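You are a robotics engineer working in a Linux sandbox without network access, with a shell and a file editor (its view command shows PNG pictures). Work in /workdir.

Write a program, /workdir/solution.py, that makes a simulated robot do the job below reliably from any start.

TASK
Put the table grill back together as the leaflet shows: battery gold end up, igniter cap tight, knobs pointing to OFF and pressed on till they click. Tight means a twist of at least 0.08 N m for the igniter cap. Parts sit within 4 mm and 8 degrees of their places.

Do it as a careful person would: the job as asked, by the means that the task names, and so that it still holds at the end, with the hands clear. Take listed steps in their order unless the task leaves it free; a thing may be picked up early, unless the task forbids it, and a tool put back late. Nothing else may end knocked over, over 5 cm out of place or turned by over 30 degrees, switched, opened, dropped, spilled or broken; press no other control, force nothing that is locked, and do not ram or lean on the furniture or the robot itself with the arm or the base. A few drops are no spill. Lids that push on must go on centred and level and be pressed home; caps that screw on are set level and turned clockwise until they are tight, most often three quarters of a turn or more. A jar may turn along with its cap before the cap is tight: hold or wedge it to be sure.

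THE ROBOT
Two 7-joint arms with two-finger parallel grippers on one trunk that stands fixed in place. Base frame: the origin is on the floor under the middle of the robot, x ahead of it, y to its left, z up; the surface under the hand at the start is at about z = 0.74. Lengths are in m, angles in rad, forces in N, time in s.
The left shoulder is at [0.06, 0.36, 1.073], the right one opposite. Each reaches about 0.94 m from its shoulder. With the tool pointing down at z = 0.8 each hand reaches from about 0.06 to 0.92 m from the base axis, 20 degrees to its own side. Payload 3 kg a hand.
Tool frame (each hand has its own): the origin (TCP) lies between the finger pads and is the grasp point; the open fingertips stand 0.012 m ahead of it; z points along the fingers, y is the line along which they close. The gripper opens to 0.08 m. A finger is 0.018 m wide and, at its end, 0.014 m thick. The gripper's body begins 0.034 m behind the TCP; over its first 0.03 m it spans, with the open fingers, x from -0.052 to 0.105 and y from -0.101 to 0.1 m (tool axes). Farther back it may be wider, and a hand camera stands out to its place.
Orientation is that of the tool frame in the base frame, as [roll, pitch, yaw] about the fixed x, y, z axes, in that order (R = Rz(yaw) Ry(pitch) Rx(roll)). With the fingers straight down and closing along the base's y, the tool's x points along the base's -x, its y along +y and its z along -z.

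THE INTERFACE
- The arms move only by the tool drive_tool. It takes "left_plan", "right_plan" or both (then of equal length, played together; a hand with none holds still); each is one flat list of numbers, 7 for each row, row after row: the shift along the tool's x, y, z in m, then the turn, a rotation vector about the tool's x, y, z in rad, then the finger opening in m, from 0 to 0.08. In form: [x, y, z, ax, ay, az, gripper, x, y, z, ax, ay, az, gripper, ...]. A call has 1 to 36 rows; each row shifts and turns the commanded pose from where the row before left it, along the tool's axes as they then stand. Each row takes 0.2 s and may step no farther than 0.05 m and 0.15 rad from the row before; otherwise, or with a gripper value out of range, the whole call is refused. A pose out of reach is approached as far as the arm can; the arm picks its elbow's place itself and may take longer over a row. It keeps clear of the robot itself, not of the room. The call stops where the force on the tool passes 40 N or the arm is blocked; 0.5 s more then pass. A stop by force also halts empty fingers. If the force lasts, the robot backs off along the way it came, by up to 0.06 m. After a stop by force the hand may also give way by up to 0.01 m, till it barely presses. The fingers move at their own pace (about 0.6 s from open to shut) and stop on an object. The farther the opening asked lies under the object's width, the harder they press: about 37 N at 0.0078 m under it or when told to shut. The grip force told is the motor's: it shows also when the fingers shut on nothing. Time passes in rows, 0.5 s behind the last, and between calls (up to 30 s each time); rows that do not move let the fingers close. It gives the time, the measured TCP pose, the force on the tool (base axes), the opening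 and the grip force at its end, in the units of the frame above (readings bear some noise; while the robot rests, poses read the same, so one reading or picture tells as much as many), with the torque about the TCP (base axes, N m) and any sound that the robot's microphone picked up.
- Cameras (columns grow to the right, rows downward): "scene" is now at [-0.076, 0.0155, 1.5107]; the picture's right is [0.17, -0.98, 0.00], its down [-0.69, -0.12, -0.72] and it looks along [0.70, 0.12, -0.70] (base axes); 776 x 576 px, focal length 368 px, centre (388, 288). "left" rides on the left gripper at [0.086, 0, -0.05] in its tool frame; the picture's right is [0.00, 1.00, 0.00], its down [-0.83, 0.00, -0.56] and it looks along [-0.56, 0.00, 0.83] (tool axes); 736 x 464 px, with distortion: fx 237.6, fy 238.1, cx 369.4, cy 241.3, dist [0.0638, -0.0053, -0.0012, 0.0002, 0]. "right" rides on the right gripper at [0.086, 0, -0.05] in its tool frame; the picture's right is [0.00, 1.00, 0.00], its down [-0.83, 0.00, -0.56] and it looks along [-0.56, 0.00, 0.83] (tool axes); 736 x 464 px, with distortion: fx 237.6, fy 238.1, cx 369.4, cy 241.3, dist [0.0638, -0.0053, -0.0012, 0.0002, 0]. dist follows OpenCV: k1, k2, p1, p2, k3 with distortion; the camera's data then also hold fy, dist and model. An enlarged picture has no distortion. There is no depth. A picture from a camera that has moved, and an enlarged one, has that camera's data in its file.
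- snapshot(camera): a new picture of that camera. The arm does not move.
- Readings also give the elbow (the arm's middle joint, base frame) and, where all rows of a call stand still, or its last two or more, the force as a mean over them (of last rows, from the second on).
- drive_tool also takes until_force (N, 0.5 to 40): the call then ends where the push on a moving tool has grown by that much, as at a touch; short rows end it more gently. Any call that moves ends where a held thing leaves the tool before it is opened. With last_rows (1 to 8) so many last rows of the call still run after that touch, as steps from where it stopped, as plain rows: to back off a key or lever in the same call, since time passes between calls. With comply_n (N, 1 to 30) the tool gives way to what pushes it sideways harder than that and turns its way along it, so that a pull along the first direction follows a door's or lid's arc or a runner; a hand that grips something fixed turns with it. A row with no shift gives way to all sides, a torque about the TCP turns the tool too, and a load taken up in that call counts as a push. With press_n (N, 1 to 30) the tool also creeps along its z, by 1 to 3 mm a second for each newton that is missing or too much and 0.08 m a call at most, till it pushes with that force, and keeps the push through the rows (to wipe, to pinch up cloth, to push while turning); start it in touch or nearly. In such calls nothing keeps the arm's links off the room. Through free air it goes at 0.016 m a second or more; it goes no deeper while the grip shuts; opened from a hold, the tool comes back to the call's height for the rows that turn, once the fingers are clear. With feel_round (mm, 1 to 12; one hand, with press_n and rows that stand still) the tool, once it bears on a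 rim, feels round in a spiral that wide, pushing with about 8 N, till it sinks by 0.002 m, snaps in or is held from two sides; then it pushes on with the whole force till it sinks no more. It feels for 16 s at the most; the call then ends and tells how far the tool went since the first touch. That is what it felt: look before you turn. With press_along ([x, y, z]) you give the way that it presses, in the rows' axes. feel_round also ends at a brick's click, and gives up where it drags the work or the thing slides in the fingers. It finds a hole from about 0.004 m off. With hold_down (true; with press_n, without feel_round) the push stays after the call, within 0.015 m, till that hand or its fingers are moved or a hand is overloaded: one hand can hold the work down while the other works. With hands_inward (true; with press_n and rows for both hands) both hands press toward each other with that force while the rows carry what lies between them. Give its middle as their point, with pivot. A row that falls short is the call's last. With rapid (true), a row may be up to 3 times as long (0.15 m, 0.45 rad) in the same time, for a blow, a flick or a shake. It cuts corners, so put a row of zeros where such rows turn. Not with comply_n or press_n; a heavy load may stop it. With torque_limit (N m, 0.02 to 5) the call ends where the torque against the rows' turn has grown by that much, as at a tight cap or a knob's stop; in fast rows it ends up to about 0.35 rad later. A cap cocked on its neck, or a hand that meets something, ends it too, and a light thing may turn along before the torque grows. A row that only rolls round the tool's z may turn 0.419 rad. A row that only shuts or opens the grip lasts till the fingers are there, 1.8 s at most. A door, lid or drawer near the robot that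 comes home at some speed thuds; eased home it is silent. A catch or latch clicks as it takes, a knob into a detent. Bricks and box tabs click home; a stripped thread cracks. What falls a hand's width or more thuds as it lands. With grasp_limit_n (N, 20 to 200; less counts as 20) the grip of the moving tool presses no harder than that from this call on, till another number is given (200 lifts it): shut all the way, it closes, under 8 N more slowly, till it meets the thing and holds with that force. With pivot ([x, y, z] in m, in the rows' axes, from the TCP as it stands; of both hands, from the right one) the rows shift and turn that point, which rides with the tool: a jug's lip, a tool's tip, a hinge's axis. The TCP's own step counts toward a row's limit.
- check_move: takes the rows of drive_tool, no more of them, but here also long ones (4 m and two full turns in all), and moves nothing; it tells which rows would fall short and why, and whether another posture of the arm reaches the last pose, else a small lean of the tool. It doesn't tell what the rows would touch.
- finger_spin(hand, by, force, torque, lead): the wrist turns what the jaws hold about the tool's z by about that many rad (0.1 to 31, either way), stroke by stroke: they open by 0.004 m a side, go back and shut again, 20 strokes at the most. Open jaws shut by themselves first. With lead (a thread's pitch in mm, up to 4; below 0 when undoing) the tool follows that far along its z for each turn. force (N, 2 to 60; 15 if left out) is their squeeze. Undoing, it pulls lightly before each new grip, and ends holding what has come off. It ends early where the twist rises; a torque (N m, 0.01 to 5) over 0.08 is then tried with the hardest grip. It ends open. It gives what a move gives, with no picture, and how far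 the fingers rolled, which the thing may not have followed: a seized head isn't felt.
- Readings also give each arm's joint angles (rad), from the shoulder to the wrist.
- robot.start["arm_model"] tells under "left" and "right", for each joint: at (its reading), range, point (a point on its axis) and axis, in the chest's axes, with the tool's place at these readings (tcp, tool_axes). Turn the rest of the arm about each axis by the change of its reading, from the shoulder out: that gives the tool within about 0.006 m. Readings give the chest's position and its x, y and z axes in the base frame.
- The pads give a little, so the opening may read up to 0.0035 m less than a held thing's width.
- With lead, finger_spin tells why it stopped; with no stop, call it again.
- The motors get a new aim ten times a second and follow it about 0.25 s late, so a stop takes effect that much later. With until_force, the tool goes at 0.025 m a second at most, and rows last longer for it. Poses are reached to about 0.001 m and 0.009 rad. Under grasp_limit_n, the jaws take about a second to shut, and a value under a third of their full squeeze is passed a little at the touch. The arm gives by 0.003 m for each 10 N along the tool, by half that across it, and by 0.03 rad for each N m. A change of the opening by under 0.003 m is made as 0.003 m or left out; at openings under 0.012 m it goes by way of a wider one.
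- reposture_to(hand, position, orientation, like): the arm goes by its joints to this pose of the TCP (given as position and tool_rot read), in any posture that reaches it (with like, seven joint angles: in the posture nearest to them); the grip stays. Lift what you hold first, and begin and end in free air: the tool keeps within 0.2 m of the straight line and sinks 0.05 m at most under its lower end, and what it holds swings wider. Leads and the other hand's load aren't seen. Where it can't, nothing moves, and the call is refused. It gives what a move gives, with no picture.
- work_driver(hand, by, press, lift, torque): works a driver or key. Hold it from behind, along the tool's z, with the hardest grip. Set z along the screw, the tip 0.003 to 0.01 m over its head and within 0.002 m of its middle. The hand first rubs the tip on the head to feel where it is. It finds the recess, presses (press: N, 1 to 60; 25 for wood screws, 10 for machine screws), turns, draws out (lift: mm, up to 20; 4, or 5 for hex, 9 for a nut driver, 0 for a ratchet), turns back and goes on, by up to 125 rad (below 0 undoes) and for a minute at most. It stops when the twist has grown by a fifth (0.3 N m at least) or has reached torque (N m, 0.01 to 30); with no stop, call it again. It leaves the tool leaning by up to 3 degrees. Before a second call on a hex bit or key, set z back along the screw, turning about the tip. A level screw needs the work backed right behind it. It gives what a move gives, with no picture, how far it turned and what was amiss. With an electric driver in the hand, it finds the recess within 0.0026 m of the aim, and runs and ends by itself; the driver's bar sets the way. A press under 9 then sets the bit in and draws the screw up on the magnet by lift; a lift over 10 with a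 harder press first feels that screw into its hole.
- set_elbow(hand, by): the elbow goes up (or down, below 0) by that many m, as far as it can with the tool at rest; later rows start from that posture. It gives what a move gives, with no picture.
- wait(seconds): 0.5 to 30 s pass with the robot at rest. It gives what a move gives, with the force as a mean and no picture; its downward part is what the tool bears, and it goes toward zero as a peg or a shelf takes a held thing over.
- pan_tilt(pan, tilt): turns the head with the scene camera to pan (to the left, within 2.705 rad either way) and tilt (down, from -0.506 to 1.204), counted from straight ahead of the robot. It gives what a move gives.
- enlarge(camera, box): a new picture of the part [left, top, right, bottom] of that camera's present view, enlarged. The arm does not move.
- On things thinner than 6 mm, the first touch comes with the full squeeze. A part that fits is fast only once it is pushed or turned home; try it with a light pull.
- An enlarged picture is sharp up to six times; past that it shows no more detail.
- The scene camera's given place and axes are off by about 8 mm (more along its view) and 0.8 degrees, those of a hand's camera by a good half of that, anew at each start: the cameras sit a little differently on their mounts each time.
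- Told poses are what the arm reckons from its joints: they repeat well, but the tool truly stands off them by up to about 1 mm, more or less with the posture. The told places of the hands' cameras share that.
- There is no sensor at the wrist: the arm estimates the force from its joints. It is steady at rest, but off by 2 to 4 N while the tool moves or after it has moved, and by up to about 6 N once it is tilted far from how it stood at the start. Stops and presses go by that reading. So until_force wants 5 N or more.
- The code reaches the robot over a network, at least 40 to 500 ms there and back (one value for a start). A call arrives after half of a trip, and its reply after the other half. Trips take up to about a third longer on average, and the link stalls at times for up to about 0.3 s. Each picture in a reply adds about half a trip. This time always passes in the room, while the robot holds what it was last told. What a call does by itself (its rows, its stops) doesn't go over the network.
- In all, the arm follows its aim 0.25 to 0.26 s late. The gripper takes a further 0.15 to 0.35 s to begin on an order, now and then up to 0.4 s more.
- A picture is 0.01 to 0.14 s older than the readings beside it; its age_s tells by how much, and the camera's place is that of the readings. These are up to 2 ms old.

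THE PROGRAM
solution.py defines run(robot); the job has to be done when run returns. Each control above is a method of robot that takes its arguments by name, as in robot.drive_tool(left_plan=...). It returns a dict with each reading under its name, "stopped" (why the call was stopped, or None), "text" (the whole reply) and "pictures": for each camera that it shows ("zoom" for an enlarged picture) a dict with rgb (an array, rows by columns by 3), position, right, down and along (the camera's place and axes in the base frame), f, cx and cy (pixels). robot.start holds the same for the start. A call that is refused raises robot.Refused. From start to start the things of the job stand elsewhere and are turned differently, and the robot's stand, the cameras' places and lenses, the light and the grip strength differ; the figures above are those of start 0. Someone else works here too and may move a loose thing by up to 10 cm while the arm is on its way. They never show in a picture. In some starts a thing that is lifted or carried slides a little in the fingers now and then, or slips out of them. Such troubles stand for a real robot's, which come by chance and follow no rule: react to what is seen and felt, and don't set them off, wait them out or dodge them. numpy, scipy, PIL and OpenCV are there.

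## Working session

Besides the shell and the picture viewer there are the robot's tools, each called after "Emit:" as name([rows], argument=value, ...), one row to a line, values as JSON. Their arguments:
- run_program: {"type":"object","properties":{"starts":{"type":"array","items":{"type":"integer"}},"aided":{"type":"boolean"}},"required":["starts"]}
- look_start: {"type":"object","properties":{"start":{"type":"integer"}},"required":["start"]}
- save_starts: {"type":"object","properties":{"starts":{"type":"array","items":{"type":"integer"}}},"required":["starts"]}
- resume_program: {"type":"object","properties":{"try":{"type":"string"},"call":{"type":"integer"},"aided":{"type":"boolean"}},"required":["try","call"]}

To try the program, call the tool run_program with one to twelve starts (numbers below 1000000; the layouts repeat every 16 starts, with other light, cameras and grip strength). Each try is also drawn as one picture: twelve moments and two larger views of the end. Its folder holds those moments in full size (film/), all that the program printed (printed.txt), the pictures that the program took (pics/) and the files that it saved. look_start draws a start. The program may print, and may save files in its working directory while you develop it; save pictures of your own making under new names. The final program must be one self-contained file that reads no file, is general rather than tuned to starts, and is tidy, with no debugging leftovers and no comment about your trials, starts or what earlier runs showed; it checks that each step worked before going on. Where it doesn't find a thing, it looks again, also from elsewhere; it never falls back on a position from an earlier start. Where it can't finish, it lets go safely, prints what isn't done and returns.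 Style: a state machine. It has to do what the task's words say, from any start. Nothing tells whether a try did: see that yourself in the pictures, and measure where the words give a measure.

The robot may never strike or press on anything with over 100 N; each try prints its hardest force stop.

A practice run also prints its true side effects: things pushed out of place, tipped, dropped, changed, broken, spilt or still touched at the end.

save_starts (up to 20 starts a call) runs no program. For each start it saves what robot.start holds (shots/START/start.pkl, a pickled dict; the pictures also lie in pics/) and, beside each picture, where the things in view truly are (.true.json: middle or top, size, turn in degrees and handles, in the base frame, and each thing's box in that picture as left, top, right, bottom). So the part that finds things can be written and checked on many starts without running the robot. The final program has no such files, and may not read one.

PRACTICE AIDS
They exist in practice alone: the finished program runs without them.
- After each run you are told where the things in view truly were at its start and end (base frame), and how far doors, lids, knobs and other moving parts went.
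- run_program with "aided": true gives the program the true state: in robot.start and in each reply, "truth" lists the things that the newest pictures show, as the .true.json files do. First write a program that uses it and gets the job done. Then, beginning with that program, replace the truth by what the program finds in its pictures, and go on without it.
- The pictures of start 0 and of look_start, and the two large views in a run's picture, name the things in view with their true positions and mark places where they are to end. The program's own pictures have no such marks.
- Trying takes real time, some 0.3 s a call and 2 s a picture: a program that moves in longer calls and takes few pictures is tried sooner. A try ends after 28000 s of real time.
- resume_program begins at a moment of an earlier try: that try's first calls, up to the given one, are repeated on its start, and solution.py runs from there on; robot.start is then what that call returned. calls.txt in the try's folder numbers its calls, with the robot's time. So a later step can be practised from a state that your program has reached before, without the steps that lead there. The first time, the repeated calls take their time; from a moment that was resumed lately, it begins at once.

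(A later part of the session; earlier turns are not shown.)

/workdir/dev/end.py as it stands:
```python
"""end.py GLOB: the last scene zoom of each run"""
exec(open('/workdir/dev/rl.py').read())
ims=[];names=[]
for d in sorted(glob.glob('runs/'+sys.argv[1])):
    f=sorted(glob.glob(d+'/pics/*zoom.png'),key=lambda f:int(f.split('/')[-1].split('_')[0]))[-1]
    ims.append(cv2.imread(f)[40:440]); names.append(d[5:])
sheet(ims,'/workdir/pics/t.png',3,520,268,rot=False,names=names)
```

Emit:
run_program(starts=[52,53,54,55,56,57,58,59,60,61,62,63])

```text
start 52: the program ran to its end; ended at 1192 s after 553 calls; force stops 0; side effects: none; picture: runs/027_start52/film.png
truly, at the start (base frame, m): table grill middle [0.746, 0.041, 0.788], turned -101.0 degrees; grease cup middle [0.758, -0.333, 0.751], turned -105.0 degrees; burner tube middle [0.688, 0.355, 0.75], turned -84.0 degrees; briquette tray middle [0.927, 0.348, 0.746], turned -102.0 degrees; cooking grate middle [0.676, 0.252, 0.757], turned -97.0 degrees; ceramic briquette middle [0.606, -0.119, 0.752], turned -111.0 degrees; ceramic briquette middle [0.677, -0.135, 0.752], turned -83.0 degrees; ceramic briquette middle [0.742, -0.144, 0.752], turned -98.0 degrees; ceramic briquette middle [0.807, -0.171, 0.752], turned -94.0 degrees; burner tube middle [0.712, 0.424, 0.75], turned -95.0 degrees; briquette tray middle [0.818, 0.495, 0.746], turned -120.0 degrees; cooking grate middle [0.915, 0.232, 0.757], turned -92.0 degrees; ceramic briquette middle [0.6, -0.183, 0.752], turned -112.0 degrees; ceramic briquette middle [0.66, -0.214, 0.752], turned -83.0 degrees; ceramic briquette middle [0.72, -0.213, 0.752], turned -100.0 degrees; ceramic briquette middle [0.828, -0.259, 0.752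], turned -115.0 degrees
truly, at the end (base frame, m): table grill middle [0.746, 0.041, 0.788], turned -101.0 degrees; grease cup middle [0.782, 0.033, 0.779], turned -101.0 degrees; burner tube middle [0.794, 0.09, 0.781], turned -101.0 degrees; briquette tray middle [0.771, -0.022, 0.801], turned -101.0 degrees; cooking grate middle [0.772, -0.022, 0.845], turned -101.0 degrees; ceramic briquette middle [0.751, -0.019, 0.811], turned -101.0 degrees; ceramic briquette middle [0.738, 0.101, 0.811], turned -101.0 degrees; ceramic briquette middle [0.714, -0.011, 0.811], turned 79.0 degrees; ceramic briquette middle [0.774, 0.093, 0.811], turned -101.0 degrees; burner tube middle [0.772, -0.022, 0.781], turned -101.0 degrees; briquette tray middle [0.794, 0.089, 0.801], turned -101.0 degrees; cooking grate middle [0.794, 0.09, 0.845], turned 79.0 degrees; ceramic briquette middle [0.812, 0.085, 0.811], turned -101.0 degrees; ceramic briquette middle [0.85, 0.078, 0.811], turned -101.0 degrees; ceramic briquette middle [0.79, -0.026, 0.811], turned -101.0 degrees; ceramic briquette middle [0.827, -0.033, 0.811], turned -100.0 degrees
The grill is put together.

start 53: the program ran to its end; ended at 1279 s after 568 calls; force stops 0; side effects: none; picture: runs/027_start53/film.png
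truly, at the start (base frame, m): table grill middle [0.713, 0.092, 0.788], turned -92.0 degrees; grease cup middle [0.837, -0.267, 0.751], turned -84.0 degrees; burner tube middle [0.684, 0.41, 0.75], turned -79.0 degrees; briquette tray middle [0.913, 0.429, 0.746], turned -97.0 degrees; cooking grate middle [0.667, 0.305, 0.757], turned -98.0 degrees; ceramic briquette middle [0.633, -0.063, 0.752], turned -93.0 degrees; ceramic briquette middle [0.696, -0.068, 0.752], turned -83.0 degrees; ceramic briquette middle [0.751, -0.098, 0.752], turned -97.0 degrees; ceramic briquette middle [0.827, -0.073, 0.752], turned -63.0 degrees; burner tube middle [0.739, 0.483, 0.75], turned -100.0 degrees; briquette tray middle [0.793, 0.564, 0.746], turned -106.0 degrees; cooking grate middle [0.887, 0.315, 0.757], turned -97.0 degrees; ceramic briquette middle [0.613, -0.172, 0.752], turned -71.0 degrees; ceramic briquette middle [0.686, -0.149, 0.752], turned -104.0 degrees; ceramic briquette middle [0.745, -0.165, 0.752], turned -91.0 degrees; ceramic briquette middle [0.827, -0.173, 0.752], turned -103.0 degrees
truly, at the end (base frame, m): table grill middle [0.713, 0.092, 0.788], turned -92.0 degrees; grease cup middle [0.751, 0.09, 0.779], turned -92.0 degrees; burner tube middle [0.748, 0.034, 0.781], turned -92.0 degrees; briquette tray middle [0.748, 0.034, 0.801], turned -92.0 degrees; cooking grate middle [0.749, 0.034, 0.845], turned -92.0 degrees; ceramic briquette middle [0.729, 0.034, 0.811], turned -92.0 degrees; ceramic briquette middle [0.733, 0.149, 0.811], turned 88.0 degrees; ceramic briquette middle [0.694, 0.15, 0.811], turned -92.0 degrees; ceramic briquette middle [0.771, 0.148, 0.811], turned 88.0 degrees; burner tube middle [0.754, 0.148, 0.781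], turned -92.0 degrees; briquette tray middle [0.752, 0.148, 0.801], turned -92.0 degrees; cooking grate middle [0.752, 0.147, 0.845], turned 88.0 degrees; ceramic briquette middle [0.809, 0.146, 0.811], turned 87.0 degrees; ceramic briquette middle [0.805, 0.031, 0.811], turned -93.0 degrees; ceramic briquette middle [0.691, 0.036, 0.811], turned 88.0 degrees; ceramic briquette middle [0.767, 0.032, 0.811], turned -92.0 degrees
grasp: the burner has not come along
The grill is put together.

start 54: the program ran to its end; ended at 1427 s after 589 calls; force stops 0; side effects: none; picture: runs/027_start54/film.png
truly, at the start (base frame, m): table grill middle [0.787, -0.01, 0.788], turned -90.0 degrees; grease cup middle [0.867, -0.298, 0.751], turned -77.0 degrees; burner tube middle [0.709, 0.356, 0.75], turned -94.0 degrees; briquette tray middle [0.907, 0.348, 0.746], turned -90.0 degrees; cooking grate middle [0.701, 0.213, 0.757], turned -96.0 degrees; ceramic briquette middle [0.659, -0.174, 0.752], turned -95.0 degrees; ceramic briquette middle [0.618, -0.088, 0.752], turned -85.0 degrees; ceramic briquette middle [0.779, -0.174, 0.752], turned -80.0 degrees; ceramic briquette middle [0.897, -0.191, 0.752], turned -56.0 degrees; burner tube middle [0.719, 0.408, 0.75], turned -89.0 degrees; briquette tray middle [0.803, 0.475, 0.746], turned -104.0 degrees; cooking grate middle [0.911, 0.233, 0.757], turned -92.0 degrees; ceramic briquette middle [0.609, -0.258, 0.752], turned -84.0 degrees; ceramic briquette middle [0.676, -0.238, 0.752], turned -98.0 degrees; ceramic briquette middle [0.835, -0.196, 0.752], turned -90.0 degrees; ceramic briquette middle [0.761, -0.254, 0.752], turned -102.0 degrees
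truly, at the end (base frame, m): table grill middle [0.787, -0.01, 0.788], turned -90.0 degrees; grease cup middle [0.825, -0.009, 0.779], turned -90.0 degrees; burner tube middle [0.825, 0.047, 0.781], turned -91.0 degrees; briquette tray middle [0.824, -0.067, 0.801], turned -90.0 degrees; cooking grate middle [0.825, 0.046, 0.845], turned 89.0 degrees; ceramic briquette middle [0.805, 0.048, 0.811], turned -90.0 degrees; ceramic briquette middle [0.882, 0.048, 0.811], turned -91.0 degrees; ceramic briquette middle [0.766, 0.047, 0.811], turned -90.0 degrees; ceramic briquette middle [0.804, -0.067, 0.811], turned -90.0 degrees; burner tube middle [0.824, -0.067, 0.781], turned -90.0 degrees; briquette tray middle [0.824, 0.047, 0.801], turned -90.0 degrees; cooking grate middle [0.825, -0.067, 0.845], turned -91.0 degrees; ceramic briquette middle [0.882, -0.066, 0.811], turned 88.0 degrees; ceramic briquette middle [0.844, -0.067, 0.811], turned 90.0 degrees; ceramic briquette middle [0.766, -0.067, 0.811], turned 90.0 degrees; ceramic briquette middle [0.843, 0.048, 0.811], turned -91.0 degrees
aim: the tray cannot be put in as it is held now
The grill is put together.

start 55: the program ran to its end; ended at 1292 s after 559 calls; force stops 0; side effects: none; picture: runs/027_start55/film.png
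truly, at the start (base frame, m): table grill middle [0.709, 0.08, 0.788], turned -86.0 degrees; grease cup middle [0.805, -0.287, 0.751], turned -99.0 degrees; burner tube middle [0.672, 0.411, 0.75], turned -85.0 degrees; briquette tray middle [0.855, 0.411, 0.746], turned -91.0 degrees; cooking grate middle [0.656, 0.302, 0.757], turned -94.0 degrees; ceramic briquette middle [0.617, -0.102, 0.752], turned -77.0 degrees; ceramic briquette middle [0.675, -0.117, 0.752], turned -85.0 degrees; ceramic briquette middle [0.758, -0.091, 0.752], turned -97.0 degrees; ceramic briquette middle [0.849, -0.127, 0.752], turned -102.0 degrees; burner tube middle [0.685, 0.505, 0.75], turned -61.0 degrees; briquette tray middle [0.912, 0.517, 0.746], turned -97.0 degrees; cooking grate middle [0.856, 0.299, 0.757], turned -93.0 degrees; ceramic briquette middle [0.605, -0.164, 0.752], turned -80.0 degrees; ceramic briquette middle [0.682, -0.198, 0.752], turned -73.0 degrees; ceramic briquette middle [0.757, -0.157, 0.752], turned -86.0 degrees; ceramic briquette middle [0.846, -0.208, 0.752], turned -76.0 degrees
truly, at the end (base frame, m): table grill middle [0.709, 0.08, 0.788], turned -86.0 degrees; grease cup middle [0.748, 0.082, 0.779], turned -87.0 degrees; burner tube middle [0.742, 0.139, 0.781], turned -86.0 degrees; briquette tray middle [0.75, 0.026, 0.801], turned -86.0 degrees; cooking grate middle [0.743, 0.139, 0.845], turned 93.0 degrees; ceramic briquette middle [0.684, 0.136, 0.811], turned 94.0 degrees; ceramic briquette middle [0.73, 0.025, 0.811], turned -86.0 degrees; ceramic briquette middle [0.723, 0.139, 0.811], turned 94.0 degrees; ceramic briquette middle [0.761, 0.141, 0.811], turned 94.0 degrees; burner tube middle [0.75, 0.026, 0.781], turned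 -87.0 degrees; briquette tray middle [0.742, 0.14, 0.801], turned -86.0 degrees; cooking grate middle [0.752, 0.025, 0.845], turned -86.0 degrees; ceramic briquette middle [0.799, 0.142, 0.811], turned -86.0 degrees; ceramic briquette middle [0.769, 0.028, 0.811], turned -86.0 degrees; ceramic briquette middle [0.694, 0.022, 0.811], turned 95.0 degrees; ceramic briquette middle [0.808, 0.03, 0.811], turned -89.0 degrees
approach: the tray is no longer where it was
carry: the grate has not arrived
The grill is put together.

start 56: the program ran to its end; ended at 1223 s after 545 calls; force stops 0; side effects: none; picture: runs/027_start56/film.png
truly, at the start (base frame, m): table grill middle [0.726, 0.081, 0.788], turned -88.0 degrees; grease cup middle [0.834, -0.205, 0.751], turned -95.0 degrees; burner tube middle [0.638, 0.439, 0.75], turned -92.0 degrees; briquette tray middle [0.855, 0.452, 0.746], turned -97.0 degrees; cooking grate middle [0.636, 0.332, 0.757], turned -89.0 degrees; ceramic briquette middle [0.602, -0.096, 0.752], turned -95.0 degrees; ceramic briquette middle [0.683, -0.085, 0.752], turned -76.0 degrees; ceramic briquette middle [0.768, -0.073, 0.752], turned -93.0 degrees; ceramic briquette middle [0.853, -0.075, 0.752], turned -105.0 degrees; burner tube middle [0.671, 0.511, 0.75], turned -99.0 degrees; briquette tray middle [0.862, 0.568, 0.746], turned -104.0 degrees; cooking grate middle [0.85, 0.331, 0.757], turned -99.0 degrees; ceramic briquette middle [0.596, -0.158, 0.752], turned -101.0 degrees; ceramic briquette middle [0.655, -0.165, 0.752], turned -72.0 degrees; ceramic briquette middle [0.758, -0.141, 0.752], turned -78.0 degrees; ceramic briquette middle [0.835, -0.141, 0.752], turned -79.0 degrees
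truly, at the end (base frame, m): table grill middle [0.726, 0.081, 0.788], turned -88.0 degrees; grease cup middle [0.765, 0.083, 0.779], turned -88.0 degrees; burner tube middle [0.762, 0.14, 0.781], turned -88.0 degrees; briquette tray middle [0.766, 0.026, 0.801], turned -88.0 degrees; cooking grate middle [0.765, 0.025, 0.845], turned -88.0 degrees; ceramic briquette middle [0.746, 0.026, 0.811], turned -88.0 degrees; ceramic briquette middle [0.702, 0.138, 0.811], turned 92.0 degrees; ceramic briquette middle [0.74, 0.138, 0.811], turned 92.0 degrees; ceramic briquette middle [0.779, 0.14, 0.811], turned -88.0 degrees; burner tube middle [0.766, 0.026, 0.781], turned -88.0 degrees; briquette tray middle [0.76, 0.139, 0.801], turned -88.0 degrees; cooking grate middle [0.76, 0.138, 0.845], turned 92.0 degrees; ceramic briquette middle [0.818, 0.141, 0.811], turned -88.0 degrees; ceramic briquette middle [0.823, 0.028, 0.811], turned -88.0 degrees; ceramic briquette middle [0.707, 0.024, 0.811], turned 92.0 degrees; ceramic briquette middle [0.784, 0.027, 0.811], turned -88.0 degrees
The grill is put together.

start 57: the program ran to its end; ended at 1353 s after 621 calls; force stops 1, the hardest at 40 N; side effects: none; picture: runs/027_start57/film.png
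truly, at the start (base frame, m): table grill middle [0.705, 0.201, 0.788], turned -87.0 degrees; grease cup middle [0.849, -0.147, 0.751], turned -93.0 degrees; burner tube middle [0.612, 0.508, 0.75], turned -79.0 degrees; briquette tray middle [0.794, 0.528, 0.746], turned -84.0 degrees; cooking grate middle [0.636, 0.413, 0.757], turned -83.0 degrees; ceramic briquette middle [0.622, 0.026, 0.752], turned -101.0 degrees; ceramic briquette middle [0.682, 0.011, 0.752], turned -75.0 degrees; ceramic briquette middle [0.763, 0.008, 0.752], turned -107.0 degrees; ceramic briquette middle [0.854, 0.026, 0.752], turned -111.0 degrees; burner tube middle [0.616, 0.559, 0.75], turned -85.0 degrees; briquette tray middle [0.706, 0.65, 0.746], turned -106.0 degrees; cooking grate middle [0.828, 0.42, 0.757], turned -82.0 degrees; ceramic briquette middle [0.621, -0.043, 0.752], turned -93.0 degrees; ceramic briquette middle [0.707, -0.08, 0.752], turned -79.0 degrees; ceramic briquette middle [0.763, -0.056, 0.752], turned -78.0 degrees; ceramic briquette middle [0.862, -0.053, 0.752], turned -94.0 degrees
truly, at the end (base frame, m): table grill middle [0.705, 0.201, 0.788], turned -86.0 degrees; grease cup middle [0.744, 0.204, 0.779], turned 94.0 degrees; burner tube middle [0.74, 0.261, 0.781], turned -86.0 degrees; briquette tray middle [0.747, 0.147, 0.801], turned 93.0 degrees; cooking grate middle [0.74, 0.261, 0.845], turned 94.0 degrees; ceramic briquette middle [0.719, 0.259, 0.811], turned -87.0 degrees; ceramic briquette middle [0.766, 0.148, 0.811], turned -87.0 degrees; ceramic briquette middle [0.795, 0.265, 0.811], turned -87.0 degrees; ceramic briquette middle [0.757, 0.262, 0.811], turned -86.0 degrees; burner tube middle [0.747, 0.147, 0.781], turned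 -86.0 degrees; briquette tray middle [0.739, 0.261, 0.801], turned -87.0 degrees; cooking grate middle [0.748, 0.147, 0.845], turned -87.0 degrees; ceramic briquette middle [0.689, 0.144, 0.811], turned -87.0 degrees; ceramic briquette middle [0.804, 0.15, 0.811], turned -87.0 degrees; ceramic briquette middle [0.68, 0.257, 0.811], turned 94.0 degrees; ceramic briquette middle [0.727, 0.146, 0.811], turned -86.0 degrees
carry: the briquette has not arrived
grasp: the briquette has not come along
carry: the grate has not arrived
The grill is put together.

start 58: the program ran to its end; ended at 1345 s after 554 calls; force stops 0; side effects: none; picture: runs/027_start58/film.png
truly, at the start (base frame, m): table grill middle [0.74, 0.19, 0.788], turned -89.0 degrees; grease cup middle [0.821, -0.154, 0.751], turned -98.0 degrees; burner tube middle [0.58, 0.506, 0.75], turned -89.0 degrees; briquette tray middle [0.791, 0.555, 0.746], turned -86.0 degrees; cooking grate middle [0.625, 0.388, 0.757], turned -83.0 degrees; ceramic briquette middle [0.587, 0.011, 0.752], turned -107.0 degrees; ceramic briquette middle [0.662, -0.007, 0.752], turned -55.0 degrees; ceramic briquette middle [0.753, 0.01, 0.752], turned -103.0 degrees; ceramic briquette middle [0.866, 0.025, 0.752], turned -77.0 degrees; burner tube middle [0.577, 0.578, 0.75], turned -76.0 degrees; briquette tray middle [0.668, 0.689, 0.746], turned -104.0 degrees; cooking grate middle [0.838, 0.435, 0.757], turned -71.0 degrees; ceramic briquette middle [0.603, -0.073, 0.752], turned -95.0 degrees; ceramic briquette middle [0.66, -0.079, 0.752], turned -90.0 degrees; ceramic briquette middle [0.751, -0.077, 0.752], turned -76.0 degrees; ceramic briquette middle [0.817, -0.065, 0.752],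 turned -74.0 degrees
truly, at the end (base frame, m): table grill middle [0.739, 0.19, 0.788], turned -89.0 degrees; grease cup middle [0.777, 0.192, 0.779], turned 91.0 degrees; burner tube middle [0.776, 0.247, 0.781], turned -89.0 degrees; briquette tray middle [0.776, 0.248, 0.801], turned -89.0 degrees; cooking grate middle [0.776, 0.248, 0.845], turned 91.0 degrees; ceramic briquette middle [0.718, 0.246, 0.811], turned 92.0 degrees; ceramic briquette middle [0.719, 0.134, 0.811], turned 91.0 degrees; ceramic briquette middle [0.757, 0.248, 0.811], turned -88.0 degrees; ceramic briquette middle [0.796, 0.248, 0.811], turned 92.0 degrees; burner tube middle [0.778, 0.134, 0.781], turned -89.0 degrees; briquette tray middle [0.778, 0.135, 0.801], turned -89.0 degrees; cooking grate middle [0.78, 0.135, 0.845], turned -89.0 degrees; ceramic briquette middle [0.835, 0.137, 0.811], turned -89.0 degrees; ceramic briquette middle [0.796, 0.135, 0.811], turned -89.0 degrees; ceramic briquette middle [0.834, 0.25, 0.811], turned -89.0 degrees; ceramic briquette middle [0.759, 0.135, 0.811], turned -89.0 degrees
The grill is put together.

start 59: the program ran to its end; ended at 1413 s after 562 calls; force stops 0; side effects: none; picture: runs/027_start59/film.png
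truly, at the start (base frame, m): table grill middle [0.75, 0.093, 0.788], turned -89.0 degrees; grease cup middle [0.772, -0.293, 0.751], turned -81.0 degrees; burner tube middle [0.688, 0.396, 0.75], turned -93.0 degrees; briquette tray middle [0.867, 0.413, 0.746], turned -91.0 degrees; cooking grate middle [0.672, 0.304, 0.757], turned -87.0 degrees; ceramic briquette middle [0.624, -0.072, 0.752], turned -80.0 degrees; ceramic briquette middle [0.681, -0.087, 0.752], turned -84.0 degrees; ceramic briquette middle [0.749, -0.083, 0.752], turned -104.0 degrees; ceramic briquette middle [0.844, -0.137, 0.752], turned -79.0 degrees; burner tube middle [0.68, 0.458, 0.75], turned -102.0 degrees; briquette tray middle [0.91, 0.515, 0.746], turned -117.0 degrees; cooking grate middle [0.894, 0.297, 0.757], turned -87.0 degrees; ceramic briquette middle [0.589, -0.138, 0.752], turned -56.0 degrees; ceramic briquette middle [0.657, -0.155, 0.752], turned -88.0 degrees; ceramic briquette middle [0.745, -0.154, 0.752], turned -121.0 degrees; ceramic briquette middle [0.835, -0.201, 0.752], turned -104.0 degrees
truly, at the end (base frame, m): table grill middle [0.75, 0.093, 0.788], turned -89.0 degrees; grease cup middle [0.789, 0.093, 0.779], turned -89.0 degrees; burner tube middle [0.787, 0.15, 0.781], turned -89.0 degrees; briquette tray middle [0.789, 0.037, 0.801], turned -89.0 degrees; cooking grate middle [0.788, 0.036, 0.845], turned -89.0 degrees; ceramic briquette middle [0.844, 0.151, 0.811], turned -88.0 degrees; ceramic briquette middle [0.805, 0.151, 0.811], turned -89.0 degrees; ceramic briquette middle [0.731, 0.036, 0.811], turned -89.0 degrees; ceramic briquette middle [0.767, 0.15, 0.811], turned -89.0 degrees; burner tube middle [0.789, 0.037, 0.781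], turned -90.0 degrees; briquette tray middle [0.787, 0.15, 0.801], turned -89.0 degrees; cooking grate middle [0.787, 0.151, 0.845], turned 91.0 degrees; ceramic briquette middle [0.848, 0.039, 0.811], turned -89.0 degrees; ceramic briquette middle [0.807, 0.037, 0.811], turned -89.0 degrees; ceramic briquette middle [0.768, 0.037, 0.811], turned 91.0 degrees; ceramic briquette middle [0.728, 0.15, 0.811], turned -89.0 degrees
choose: there is no way to move the grate
The grill is put together.

start 60: the program ran to its end; ended at 1414 s after 601 calls; force stops 0; side effects: none; picture: runs/027_start60/film.png
truly, at the start (base frame, m): table grill middle [0.759, 0.132, 0.788], turned -102.0 degrees; grease cup middle [0.886, -0.22, 0.751], turned -87.0 degrees; burner tube middle [0.673, 0.441, 0.75], turned -88.0 degrees; briquette tray middle [0.848, 0.481, 0.746], turned -92.0 degrees; cooking grate middle [0.636, 0.343, 0.757], turned -88.0 degrees; ceramic briquette middle [0.632, -0.069, 0.752], turned -96.0 degrees; ceramic briquette middle [0.691, -0.055, 0.752], turned -82.0 degrees; ceramic briquette middle [0.761, -0.054, 0.752], turned -73.0 degrees; ceramic briquette middle [0.825, -0.059, 0.752], turned -71.0 degrees; burner tube middle [0.633, 0.484, 0.75], turned -82.0 degrees; briquette tray middle [0.767, 0.612, 0.746], turned -79.0 degrees; cooking grate middle [0.823, 0.359, 0.757], turned -80.0 degrees; ceramic briquette middle [0.622, -0.138, 0.752], turned -86.0 degrees; ceramic briquette middle [0.702, -0.133, 0.752], turned -51.0 degrees; ceramic briquette middle [0.76, -0.113, 0.752], turned -88.0 degrees; ceramic briquette middle [0.904, -0.085, 0.752], turned -115.0 degrees
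truly, at the end (base frame, m): table grill middle [0.759, 0.132, 0.788], turned -102.0 degrees; grease cup middle [0.797, 0.125, 0.779], turned -102.0 degrees; burner tube middle [0.808, 0.18, 0.781], turned -102.0 degrees; briquette tray middle [0.806, 0.18, 0.801], turned -102.0 degrees; cooking grate middle [0.785, 0.068, 0.845], turned -102.0 degrees; ceramic briquette middle [0.864, 0.168, 0.811], turned -101.0 degrees; ceramic briquette middle [0.727, 0.081, 0.811], turned -102.0 degrees; ceramic briquette middle [0.749, 0.193, 0.811], turned -102.0 degrees; ceramic briquette middle [0.765, 0.073, 0.811], turned 78.0 degrees; burner tube middle [0.785, 0.068, 0.781], turned -102.0 degrees; briquette tray middle [0.784, 0.07, 0.801], turned -102.0 degrees; cooking grate middle [0.808, 0.181, 0.845], turned 79.0 degrees; ceramic briquette middle [0.84, 0.059, 0.811], turned -101.0 degrees; ceramic briquette middle [0.803, 0.067, 0.811], turned 78.0 degrees; ceramic briquette middle [0.825, 0.176, 0.811], turned -102.0 degrees; ceramic briquette middle [0.788, 0.184, 0.811], turned 78.0 degrees
The grill is put together.

start 61: the program ran to its end; ended at 1303 s after 586 calls; force stops 0; side effects: none; picture: runs/027_start61/film.png
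truly, at the start (base frame, m): table grill middle [0.784, 0.116, 0.788], turned -72.0 degrees; grease cup middle [0.937, -0.235, 0.751], turned -107.0 degrees; burner tube middle [0.658, 0.438, 0.75], turned -77.0 degrees; briquette tray middle [0.849, 0.468, 0.746], turned -86.0 degrees; cooking grate middle [0.668, 0.328, 0.757], turned -85.0 degrees; ceramic briquette middle [0.638, -0.074, 0.752], turned -80.0 degrees; ceramic briquette middle [0.709, -0.09, 0.752], turned -91.0 degrees; ceramic briquette middle [0.795, -0.077, 0.752], turned -82.0 degrees; ceramic briquette middle [0.894, -0.076, 0.752], turned -58.0 degrees; burner tube middle [0.674, 0.493, 0.75], turned -86.0 degrees; briquette tray middle [0.837, 0.584, 0.746], turned -108.0 degrees; cooking grate middle [0.851, 0.35, 0.757], turned -95.0 degrees; ceramic briquette middle [0.633, -0.158, 0.752], turned -85.0 degrees; ceramic briquette middle [0.729, -0.149, 0.752], turned -87.0 degrees; ceramic briquette middle [0.802, -0.146, 0.752], turned -78.0 degrees; ceramic briquette middle [0.886, -0.163, 0.752], turned -70.0 degrees
truly, at the end (base frame, m): table grill middle [0.783, 0.116, 0.788], turned -72.0 degrees; grease cup middle [0.819, 0.127, 0.779], turned -72.0 degrees; burner tube middle [0.802, 0.181, 0.781], turned -72.0 degrees; briquette tray middle [0.802, 0.182, 0.801], turned -72.0 degrees; cooking grate middle [0.836, 0.074, 0.845], turned -72.0 degrees; ceramic briquette middle [0.891, 0.093, 0.811], turned -72.0 degrees; ceramic briquette middle [0.857, 0.2, 0.811], turned -71.0 degrees; ceramic briquette middle [0.746, 0.164, 0.811], turned -72.0 degrees; ceramic briquette middle [0.783, 0.176, 0.811], turned 108.0 degrees; burner tube middle [0.837, 0.074, 0.781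], turned -72.0 degrees; briquette tray middle [0.836, 0.074, 0.801], turned -72.0 degrees; cooking grate middle [0.803, 0.182, 0.845], turned 109.0 degrees; ceramic briquette middle [0.854, 0.08, 0.811], turned 109.0 degrees; ceramic briquette middle [0.821, 0.188, 0.811], turned -72.0 degrees; ceramic briquette middle [0.781, 0.056, 0.811], turned -73.0 degrees; ceramic briquette middle [0.818, 0.068, 0.811], turned -72.0 degrees
The grill is put together.

start 62: the program ran to its end; ended at 1953 s after 779 calls; force stops 0; side effects: none; picture: runs/027_start62/film.png
truly, at the start (base frame, m): table grill middle [0.726, 0.216, 0.788], turned -84.0 degrees; grease cup middle [0.821, -0.128, 0.751], turned -89.0 degrees; burner tube middle [0.63, 0.493, 0.75], turned -81.0 degrees; briquette tray middle [0.809, 0.565, 0.746], turned -89.0 degrees; cooking grate middle [0.613, 0.397, 0.757], turned -82.0 degrees; ceramic briquette middle [0.628, 0.044, 0.752], turned -124.0 degrees; ceramic briquette middle [0.698, 0.021, 0.752], turned -68.0 degrees; ceramic briquette middle [0.762, 0.065, 0.752], turned -79.0 degrees; ceramic briquette middle [0.888, 0.07, 0.752], turned -96.0 degrees; burner tube middle [0.599, 0.543, 0.75], turned -87.0 degrees; briquette tray middle [0.734, 0.68, 0.746], turned -90.0 degrees; cooking grate middle [0.853, 0.442, 0.757], turned -68.0 degrees; ceramic briquette middle [0.626, -0.075, 0.752], turned -85.0 degrees; ceramic briquette middle [0.69, -0.041, 0.752], turned -85.0 degrees; ceramic briquette middle [0.835, 0.043, 0.752], turned -85.0 degrees; ceramic briquette middle [0.865, -0.049, 0.752], turned -60.0 degrees
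truly, at the end (base frame, m): table grill middle [0.726, 0.216, 0.788], turned -84.0 degrees; grease cup middle [0.764, 0.221, 0.779], turned -84.0 degrees; burner tube middle [0.77, 0.163, 0.781], turned -84.0 degrees; briquette tray middle [0.77, 0.164, 0.801], turned -84.0 degrees; cooking grate middle [0.757, 0.277, 0.845], turned 96.0 degrees; ceramic briquette middle [0.813, 0.283, 0.811], turned -84.0 degrees; ceramic briquette middle [0.712, 0.158, 0.811], turned -84.0 degrees; ceramic briquette middle [0.788, 0.166, 0.811], turned 96.0 degrees; ceramic briquette middle [0.775, 0.279, 0.811], turned 96.0 degrees; burner tube middle [0.757, 0.276, 0.781], turned -84.0 degrees; briquette tray middle [0.757, 0.277, 0.801], turned -84.0 degrees; cooking grate middle [0.77, 0.163, 0.845], turned -84.0 degrees; ceramic briquette middle [0.827, 0.169, 0.811], turned -84.0 degrees; ceramic briquette middle [0.699, 0.271, 0.811], turned -84.0 degrees; ceramic briquette middle [0.738, 0.275, 0.811], turned 96.0 degrees; ceramic briquette middle [0.75, 0.161, 0.811], turned -84.0 degrees
grasp: the burner has not come along
approach: the burner is no longer where it was
approach: the burner is no longer where it was
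approach: the left hand has not got where it should
check_spot: the briquette is not where it was let go
The grill is put together.

start 63: the program ran to its end; ended at 1341 s after 614 calls; force stops 0; side effects: none; picture: runs/027_start63/film.png
truly, at the start (base frame, m): table grill middle [0.709, 0.092, 0.788], turned -89.0 degrees; grease cup middle [0.807, -0.272, 0.751], turned -84.0 degrees; burner tube middle [0.701, 0.417, 0.75], turned -109.0 degrees; briquette tray middle [0.88, 0.418, 0.746], turned -85.0 degrees; cooking grate middle [0.675, 0.308, 0.757], turned -86.0 degrees; ceramic briquette middle [0.595, -0.099, 0.752], turned -92.0 degrees; ceramic briquette middle [0.679, -0.078, 0.752], turned -70.0 degrees; ceramic briquette middle [0.751, -0.092, 0.752], turned -106.0 degrees; ceramic briquette middle [0.873, -0.085, 0.752], turned -57.0 degrees; burner tube middle [0.685, 0.487, 0.75], turned -85.0 degrees; briquette tray middle [0.824, 0.565, 0.746], turned -104.0 degrees; cooking grate middle [0.87, 0.29, 0.757], turned -87.0 degrees; ceramic briquette middle [0.623, -0.162, 0.752], turned -93.0 degrees; ceramic briquette middle [0.687, -0.168, 0.752], turned -83.0 degrees; ceramic briquette middle [0.752, -0.175, 0.752], turned -116.0 degrees; ceramic briquette middle [0.819, -0.152, 0.752], turned -113.0 degrees
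truly, at the end (base frame, m): table grill middle [0.709, 0.092, 0.788], turned -89.0 degrees; grease cup middle [0.747, 0.092, 0.779], turned -89.0 degrees; burner tube middle [0.747, 0.036, 0.781], turned -89.0 degrees; briquette tray middle [0.747, 0.149, 0.801], turned 91.0 degrees; cooking grate middle [0.747, 0.149, 0.845], turned 91.0 degrees; ceramic briquette middle [0.689, 0.148, 0.811], turned -89.0 degrees; ceramic briquette middle [0.727, 0.148, 0.811], turned -89.0 degrees; ceramic briquette middle [0.728, 0.035, 0.811], turned -89.0 degrees; ceramic briquette middle [0.765, 0.149, 0.811], turned 90.0 degrees; burner tube middle [0.745, 0.15, 0.781], turned -89.0 degrees; briquette tray middle [0.748, 0.036, 0.801], turned -89.0 degrees; cooking grate middle [0.747, 0.036, 0.845], turned -89.0 degrees; ceramic briquette middle [0.767, 0.036, 0.811], turned 91.0 degrees; ceramic briquette middle [0.803, 0.15, 0.811], turned -89.0 degrees; ceramic briquette middle [0.806, 0.036, 0.811], turned -91.0 degrees; ceramic briquette middle [0.69, 0.034, 0.811], turned 90.0 degrees
carry: the battery has not arrived
The grill is put together.
```

```bash
cd /workdir && python3 dev/end.py '027_*' && for s in 57 59 62 63; do echo == $s; grep -n "TROUBLE\|stopped\|out of reach\|heard: [^sc]" runs/027_start$s/log.txt | grep -v twist | sed 's/left joints allow.*\]//; s/right joints allow.*\]//' | cut -c1-230; done
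```

```text
== 57
336:  c182 t368 l 29  z=135.4 w=0.0 F [-0.6 -0.7  0.3] e1.28 j3=-0.1 stopped in row 13 (left hand): the held thing left the tool; the commanded pose is now the measured one  | stopped in row 13 (left hand): the held thing left the
338:  TROUBLE the briquette has not arrived
653:  c347 t721 l 5  z=59.1 w=29.6 F [-0.6  1.5  1.3] e1.26 j3=0.3 stopped in row 5 (left hand): the held thing left the tool; the commanded pose is now the measured one  | stopped in row 5 (left hand): the held thing left the too
655:  TROUBLE the briquette has not come along
884:  c460 t945 l 28  z=145.0 w=0.0 F [0.2 1.1 0.7] e1.34 j3=0.3 stopped in row 5 (left hand): the held thing left the tool; the commanded pose is now the measured one  | stopped in row 5 (left hand): the held thing left the tool;
886:  TROUBLE the grate has not arrived
912:  c477 t978 l 3 {'until_force': 8} z=18.9 w=0.0 F [-0.6 -0.3  1.3] e1.27 j3=0.3 stopped in row 3 (left hand): the force on the tool passed its limit at 40 N (the readings are from after the stop); the commanded pose is now the
== 59
773:  TROUBLE there is no way to move the grate
== 62
181:  c103 t245 l 5  z=60.0 w=0.0 F [-0.5 -1.1 -0.5] e1.30 j3=0.1 stopped in row 5 (left hand): the held thing left the tool; the commanded pose is now the measured one  | stopped in row 5 (left hand): the held thing left the tool
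183:  TROUBLE the burner has not come along
207:  TROUBLE the burner is no longer where it was
230:  TROUBLE the burner is no longer where it was
278:  c162 t444 l set_elbow {'hand': 'left', 'by': 0.10675681682416141} z=168.3 w=30.1 F [-1.8 -0.8  0. ] e1.26 j3=-1.0  left hand out of reach, approached as far as the arm can: row 1
279:  c163 t450 l 29  z=190.0 w=30.1 F [ 1.2 -0.1 -1.6] e1.25 j3=0.8  left hand out of reach, approached as far as the arm can: row 22 (row 22: joint 5, 6 at its end (1 is at the shoulder); short by 0.002 m and 0.07 rad) | 
281:  TROUBLE the left hand has not got where it should
286:  c165 t453 l 14  z=195.4 w=30.1 F [-0.3  0.  -1.2] e1.26 j3=0.8  left hand out of reach, approached as far as the arm can: row 3 (row 3: joint 5, 6 at its end (1 is at the shoulder); short by 0.025 m and 0.07 rad) | 
824:  TROUBLE the briquette is not where it was let go
1193:  c616 t1496 l 3 {'until_force': 8} z=19.9 w=0.0 F [-0.8 -1.9 -0.3] e1.28 j3=0.4 stopped in row 3 (left hand): the force on the tool changed by as much as was asked; the commanded pose now lies on the row's line, as far along
== 63
826:  c427 t895 r 18  z=166.2 w=0.0 F [-1.8  0.8  0.4] e1.28 j3=0.2 stopped in row 11 (right hand): the held thing left the tool; the commanded pose is now the measured one  | heard: thud | stopped in row 11 (right hand): the held
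828:  TROUBLE the battery has not arrived
```

View /workdir/pics/t.png

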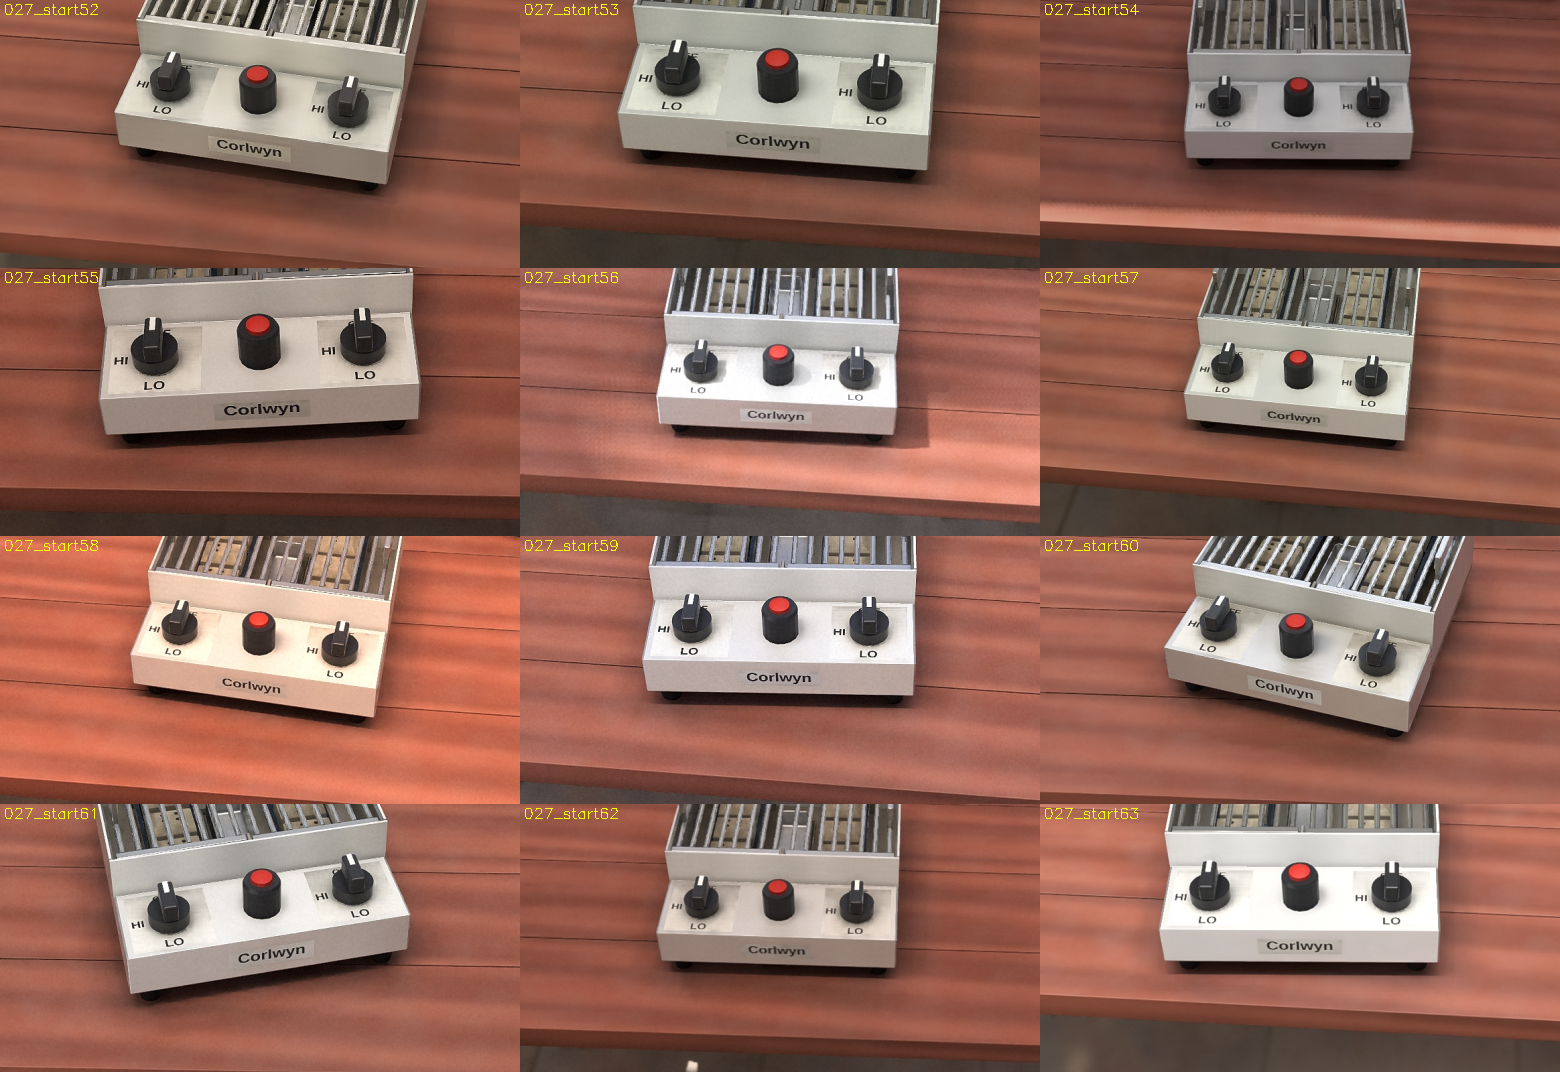

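```bash
cd /workdir && python3 dev/lg.py 027_start57 473 484 | cut -c1-260; echo; sed -n 760,800p runs/027_start59/log.txt | grep -v " err \|^  c" | cut -c1-200; echo; grep -n "MOVE\|TROUBLE" runs/027_start63/log.txt | tail -9 | cut -c1-150;  grep -n "fit.* battery " runs/027_start63/log.txt | grep -v holder | tail -8
```

```text
 c473 t972 l 18 z=83.4 w=0 F [0.1 0.1 0.8] e1.31 j3=0.3 err [0.8 1.1 -1.1] [4.0 3.0 4.]
 fit205 pic124 grate s=0.90 mm [0.1 0.2 -0.7] deg [0 0 0.5]
SLIDE after call 475
 c476 t977 l 14 uf z=20.8 w=0 F [1.5 1.4 1.2] e1.27 j3=0.3 err [0.5 0.4 -1.0 ] [-3.0 -6.0 -4.]
 c477 t978 l 3 uf z=18.9 w=0 F [-0.6 -0.3 1.3] e1.27 j3=0.3 stopped in row 3 (left hand): the force on the tool passed its limit at 40 N (the readings are from after the stop); the commanded pose is now the measured one | stops so far: 1, the hardest at 40 N |
 c478 t981 l 10 {'press_n': 8} z=18.8 w=0 F [-3.3 -0.6 7.1] e1.27 j3=0.3 | stops so far: 1, the hardest at 40 N
 c479 t983 l 5 {'press_n': 8} z=19.1 w=0 F [1.2 -1.8 8.9] e1.27 j3=0.3 | stops so far: 1, the hardest at 40 N err [1.6 -0.8 0.3] [-2.0 -1.0 -1.]
 c480 t984 l 5 {'press_n': 8} z=18.8 w=0 F [2.3 -2.3 7.6] e1.28 j3=0.3 | stops so far: 1, the hardest at 40 N err [0.4 -0.5 -0.3] [-3.0 -3.0 -1.]
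 c481 t986 l 5 z=79.8 w=0 F [0.5 -0.1 -0.1] e1.31 j3=0.3 | stops so far: 1, the hardest at 40 N err [-2.0 1.2 -4.0 ] [1.0 -1.0 1.]
CHECK_SPOT after call 481
 fit206 pic125 grate s=0.88 mm [-1.9 -1.2 -0.1] deg [0 0 -4.8]
CHOOSE after call 483
 MOVE grate l w5 l5 r0 x-0 (0.605,0.429 h-9 c0)->(0.737,0.308 h-177 c0.1) up0 cpu 1
APPROACH after call 483
 c484 t991 l 12 z=95.2 w=17.2 F [0.7 1.5 1.0 ] e1.33 j3=0.2 | stops so far: 1, the hardest at 40 N err [0.6 -0.2 0.8] [2.0 0 2.]
 fit207 pic126 grate s=0.86 mm [0.6 0.1 -0.4] deg [0 0 0.2]

CHECK_SEAT after call 396
   fit179 pic93 grill s=0.67 mm [-0.2 -0.  -0. ] deg [0. 0. 0.]
   fit180 pic93 grate s=0.79 mm [ 0.3 -0.  -1. ] deg [0.5 0.2 0.4]
   fit181 pic93 grate s=0.80 mm [ 0.3 -0.  -1.1] deg [0.6 0.2 0.4]
   fit182 pic93 grate s=0.80 mm [ 0.3 -0.  -1.1] deg [0.6 0.2 0.4]
  HOME ['aside 0.3 proud 1.8 turned 0.6'] drift [2.  0.6 1.4]
CHOOSE after call 398
  TROUBLE there is no way to move the grate
RECOVER after call 398
SEARCH after call 399
   fit183 pic94 grate s=0.90 mm [-0.4 -0.   0.5] deg [ 0.  0. -0.]
  missing [] [('grate', 0.34, 0.84, 0.54, [0.849, 0.296, 0.74, 0], 'te:0.84/0.54 te:0.65/0.50'), ('grate', 0.31, 1.48, 0.9, [0.896, 0.298, 0.74, 0], 'te:1.48/0.90')] cpu 17
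SEARCH after call 402
  missing [] [] cpu 0
SURVEY after call 402
   fit184 pic95 grill s=0.88 mm [ 0.1 -0.1 -0.2] deg [0.  0.  0.2]
   fit185 pic96 table s=0.92 mm [-18.6   5.7  18.2] deg [-0.  -0.   0.1]
  missing [] [] cpu 5
SEARCH after call 409
  missing [] [] cpu 0
CHOOSE after call 409
  MOVE grate l w0 l-0 r0 x-55 (0.839,0.309 h-64 c0.6)->(0.673,0.405 h-64 c1.4) up0 RELAY cpu 4
APPROACH after call 409
   fit186 pic101 grate s=0.90 mm [-0.9 -0.2 -0.7] deg [ 0.   0.  -0.2]
SLIDE after call 412

754:  MOVE grate l w5 l-0 r0 x0 (0.677,0.355 h2 c0.0)->(0.745,0.197 h-179 c0.1) up0  cpu 1
809:  MOVE battery r w14 l5 r0 x-0 (0.831,-0.346 h45 c0.0)->(0.622,0.090 h1 c0.3) up2  cpu 0
828:  TROUBLE the battery has not arrived
890:  MOVE battery +x r w14 l-15 r0 x13 (0.701,-0.119 h-40 c0.5)->(0.714,-0.156 h120 c0.0) up0 RELAY cpu 1
918:  MOVE battery +x r w14 l-45 r0 x17 (0.717,-0.158 h-60 c0.2)->(0.777,-0.276 h-60 c0.5) up0 TURN cpu 1
946:  MOVE battery r w14 l-0 r0 x0 (0.783,-0.285 h45 c0.0)->(0.622,0.090 h1 c0.3) up2  cpu 1
981:  MOVE igniter cap r w31 l-0 r0 x0 (0.616,-0.338 h45 c0.0)->(0.622,0.090 h31 c0.4) up0  cpu 0
1072:  MOVE knob r w11 l-0 r0 x0 (0.613,-0.225 h17 c0.0)->(0.623,0.014 h1 c0.1) up0  cpu 0
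1108:  MOVE knob r w11 l-5 r0 x-0 (0.698,-0.253 h129 c0.1)->(0.621,0.166 h-179 c0.1) up0  cpu 0
906:   fit204 pic115 battery +x s=0.98 mm [-0.2  0.7 -0.1] deg [-0.2 -0.  -0.1]
916:   fit205 pic116 battery +x s=0.96 mm [1.  1.4 0.5] deg [0.  0.  0.2]
922:   fit206 pic117 battery +x s=0.95 mm [-1.2  0.9 -0.3] deg [0.  0.  0.5]
934:   fit207 pic118 battery +x s=0.94 mm [ 0.5 -0.2  0.7] deg [ 0.2  1.4 -0.1]
944:   fit208 pic119 battery s=0.96 mm [ 0.2  0.2 -1.5] deg [ 0.  0. -0.]
950:   fit209 pic120 battery s=0.96 mm [-0.3 -2.4 -0.8] deg [ 0.  0. -0.]
962:   fit210 pic121 battery s=0.98 mm [-0.9 -0.2 -1.2] deg [-1.5 -0.2 -0. ]
975:   fit213 pic123 battery s=0.99 mm [-0.4 -0.6  0. ] deg [ 0.1 -0.1  0. ]
```

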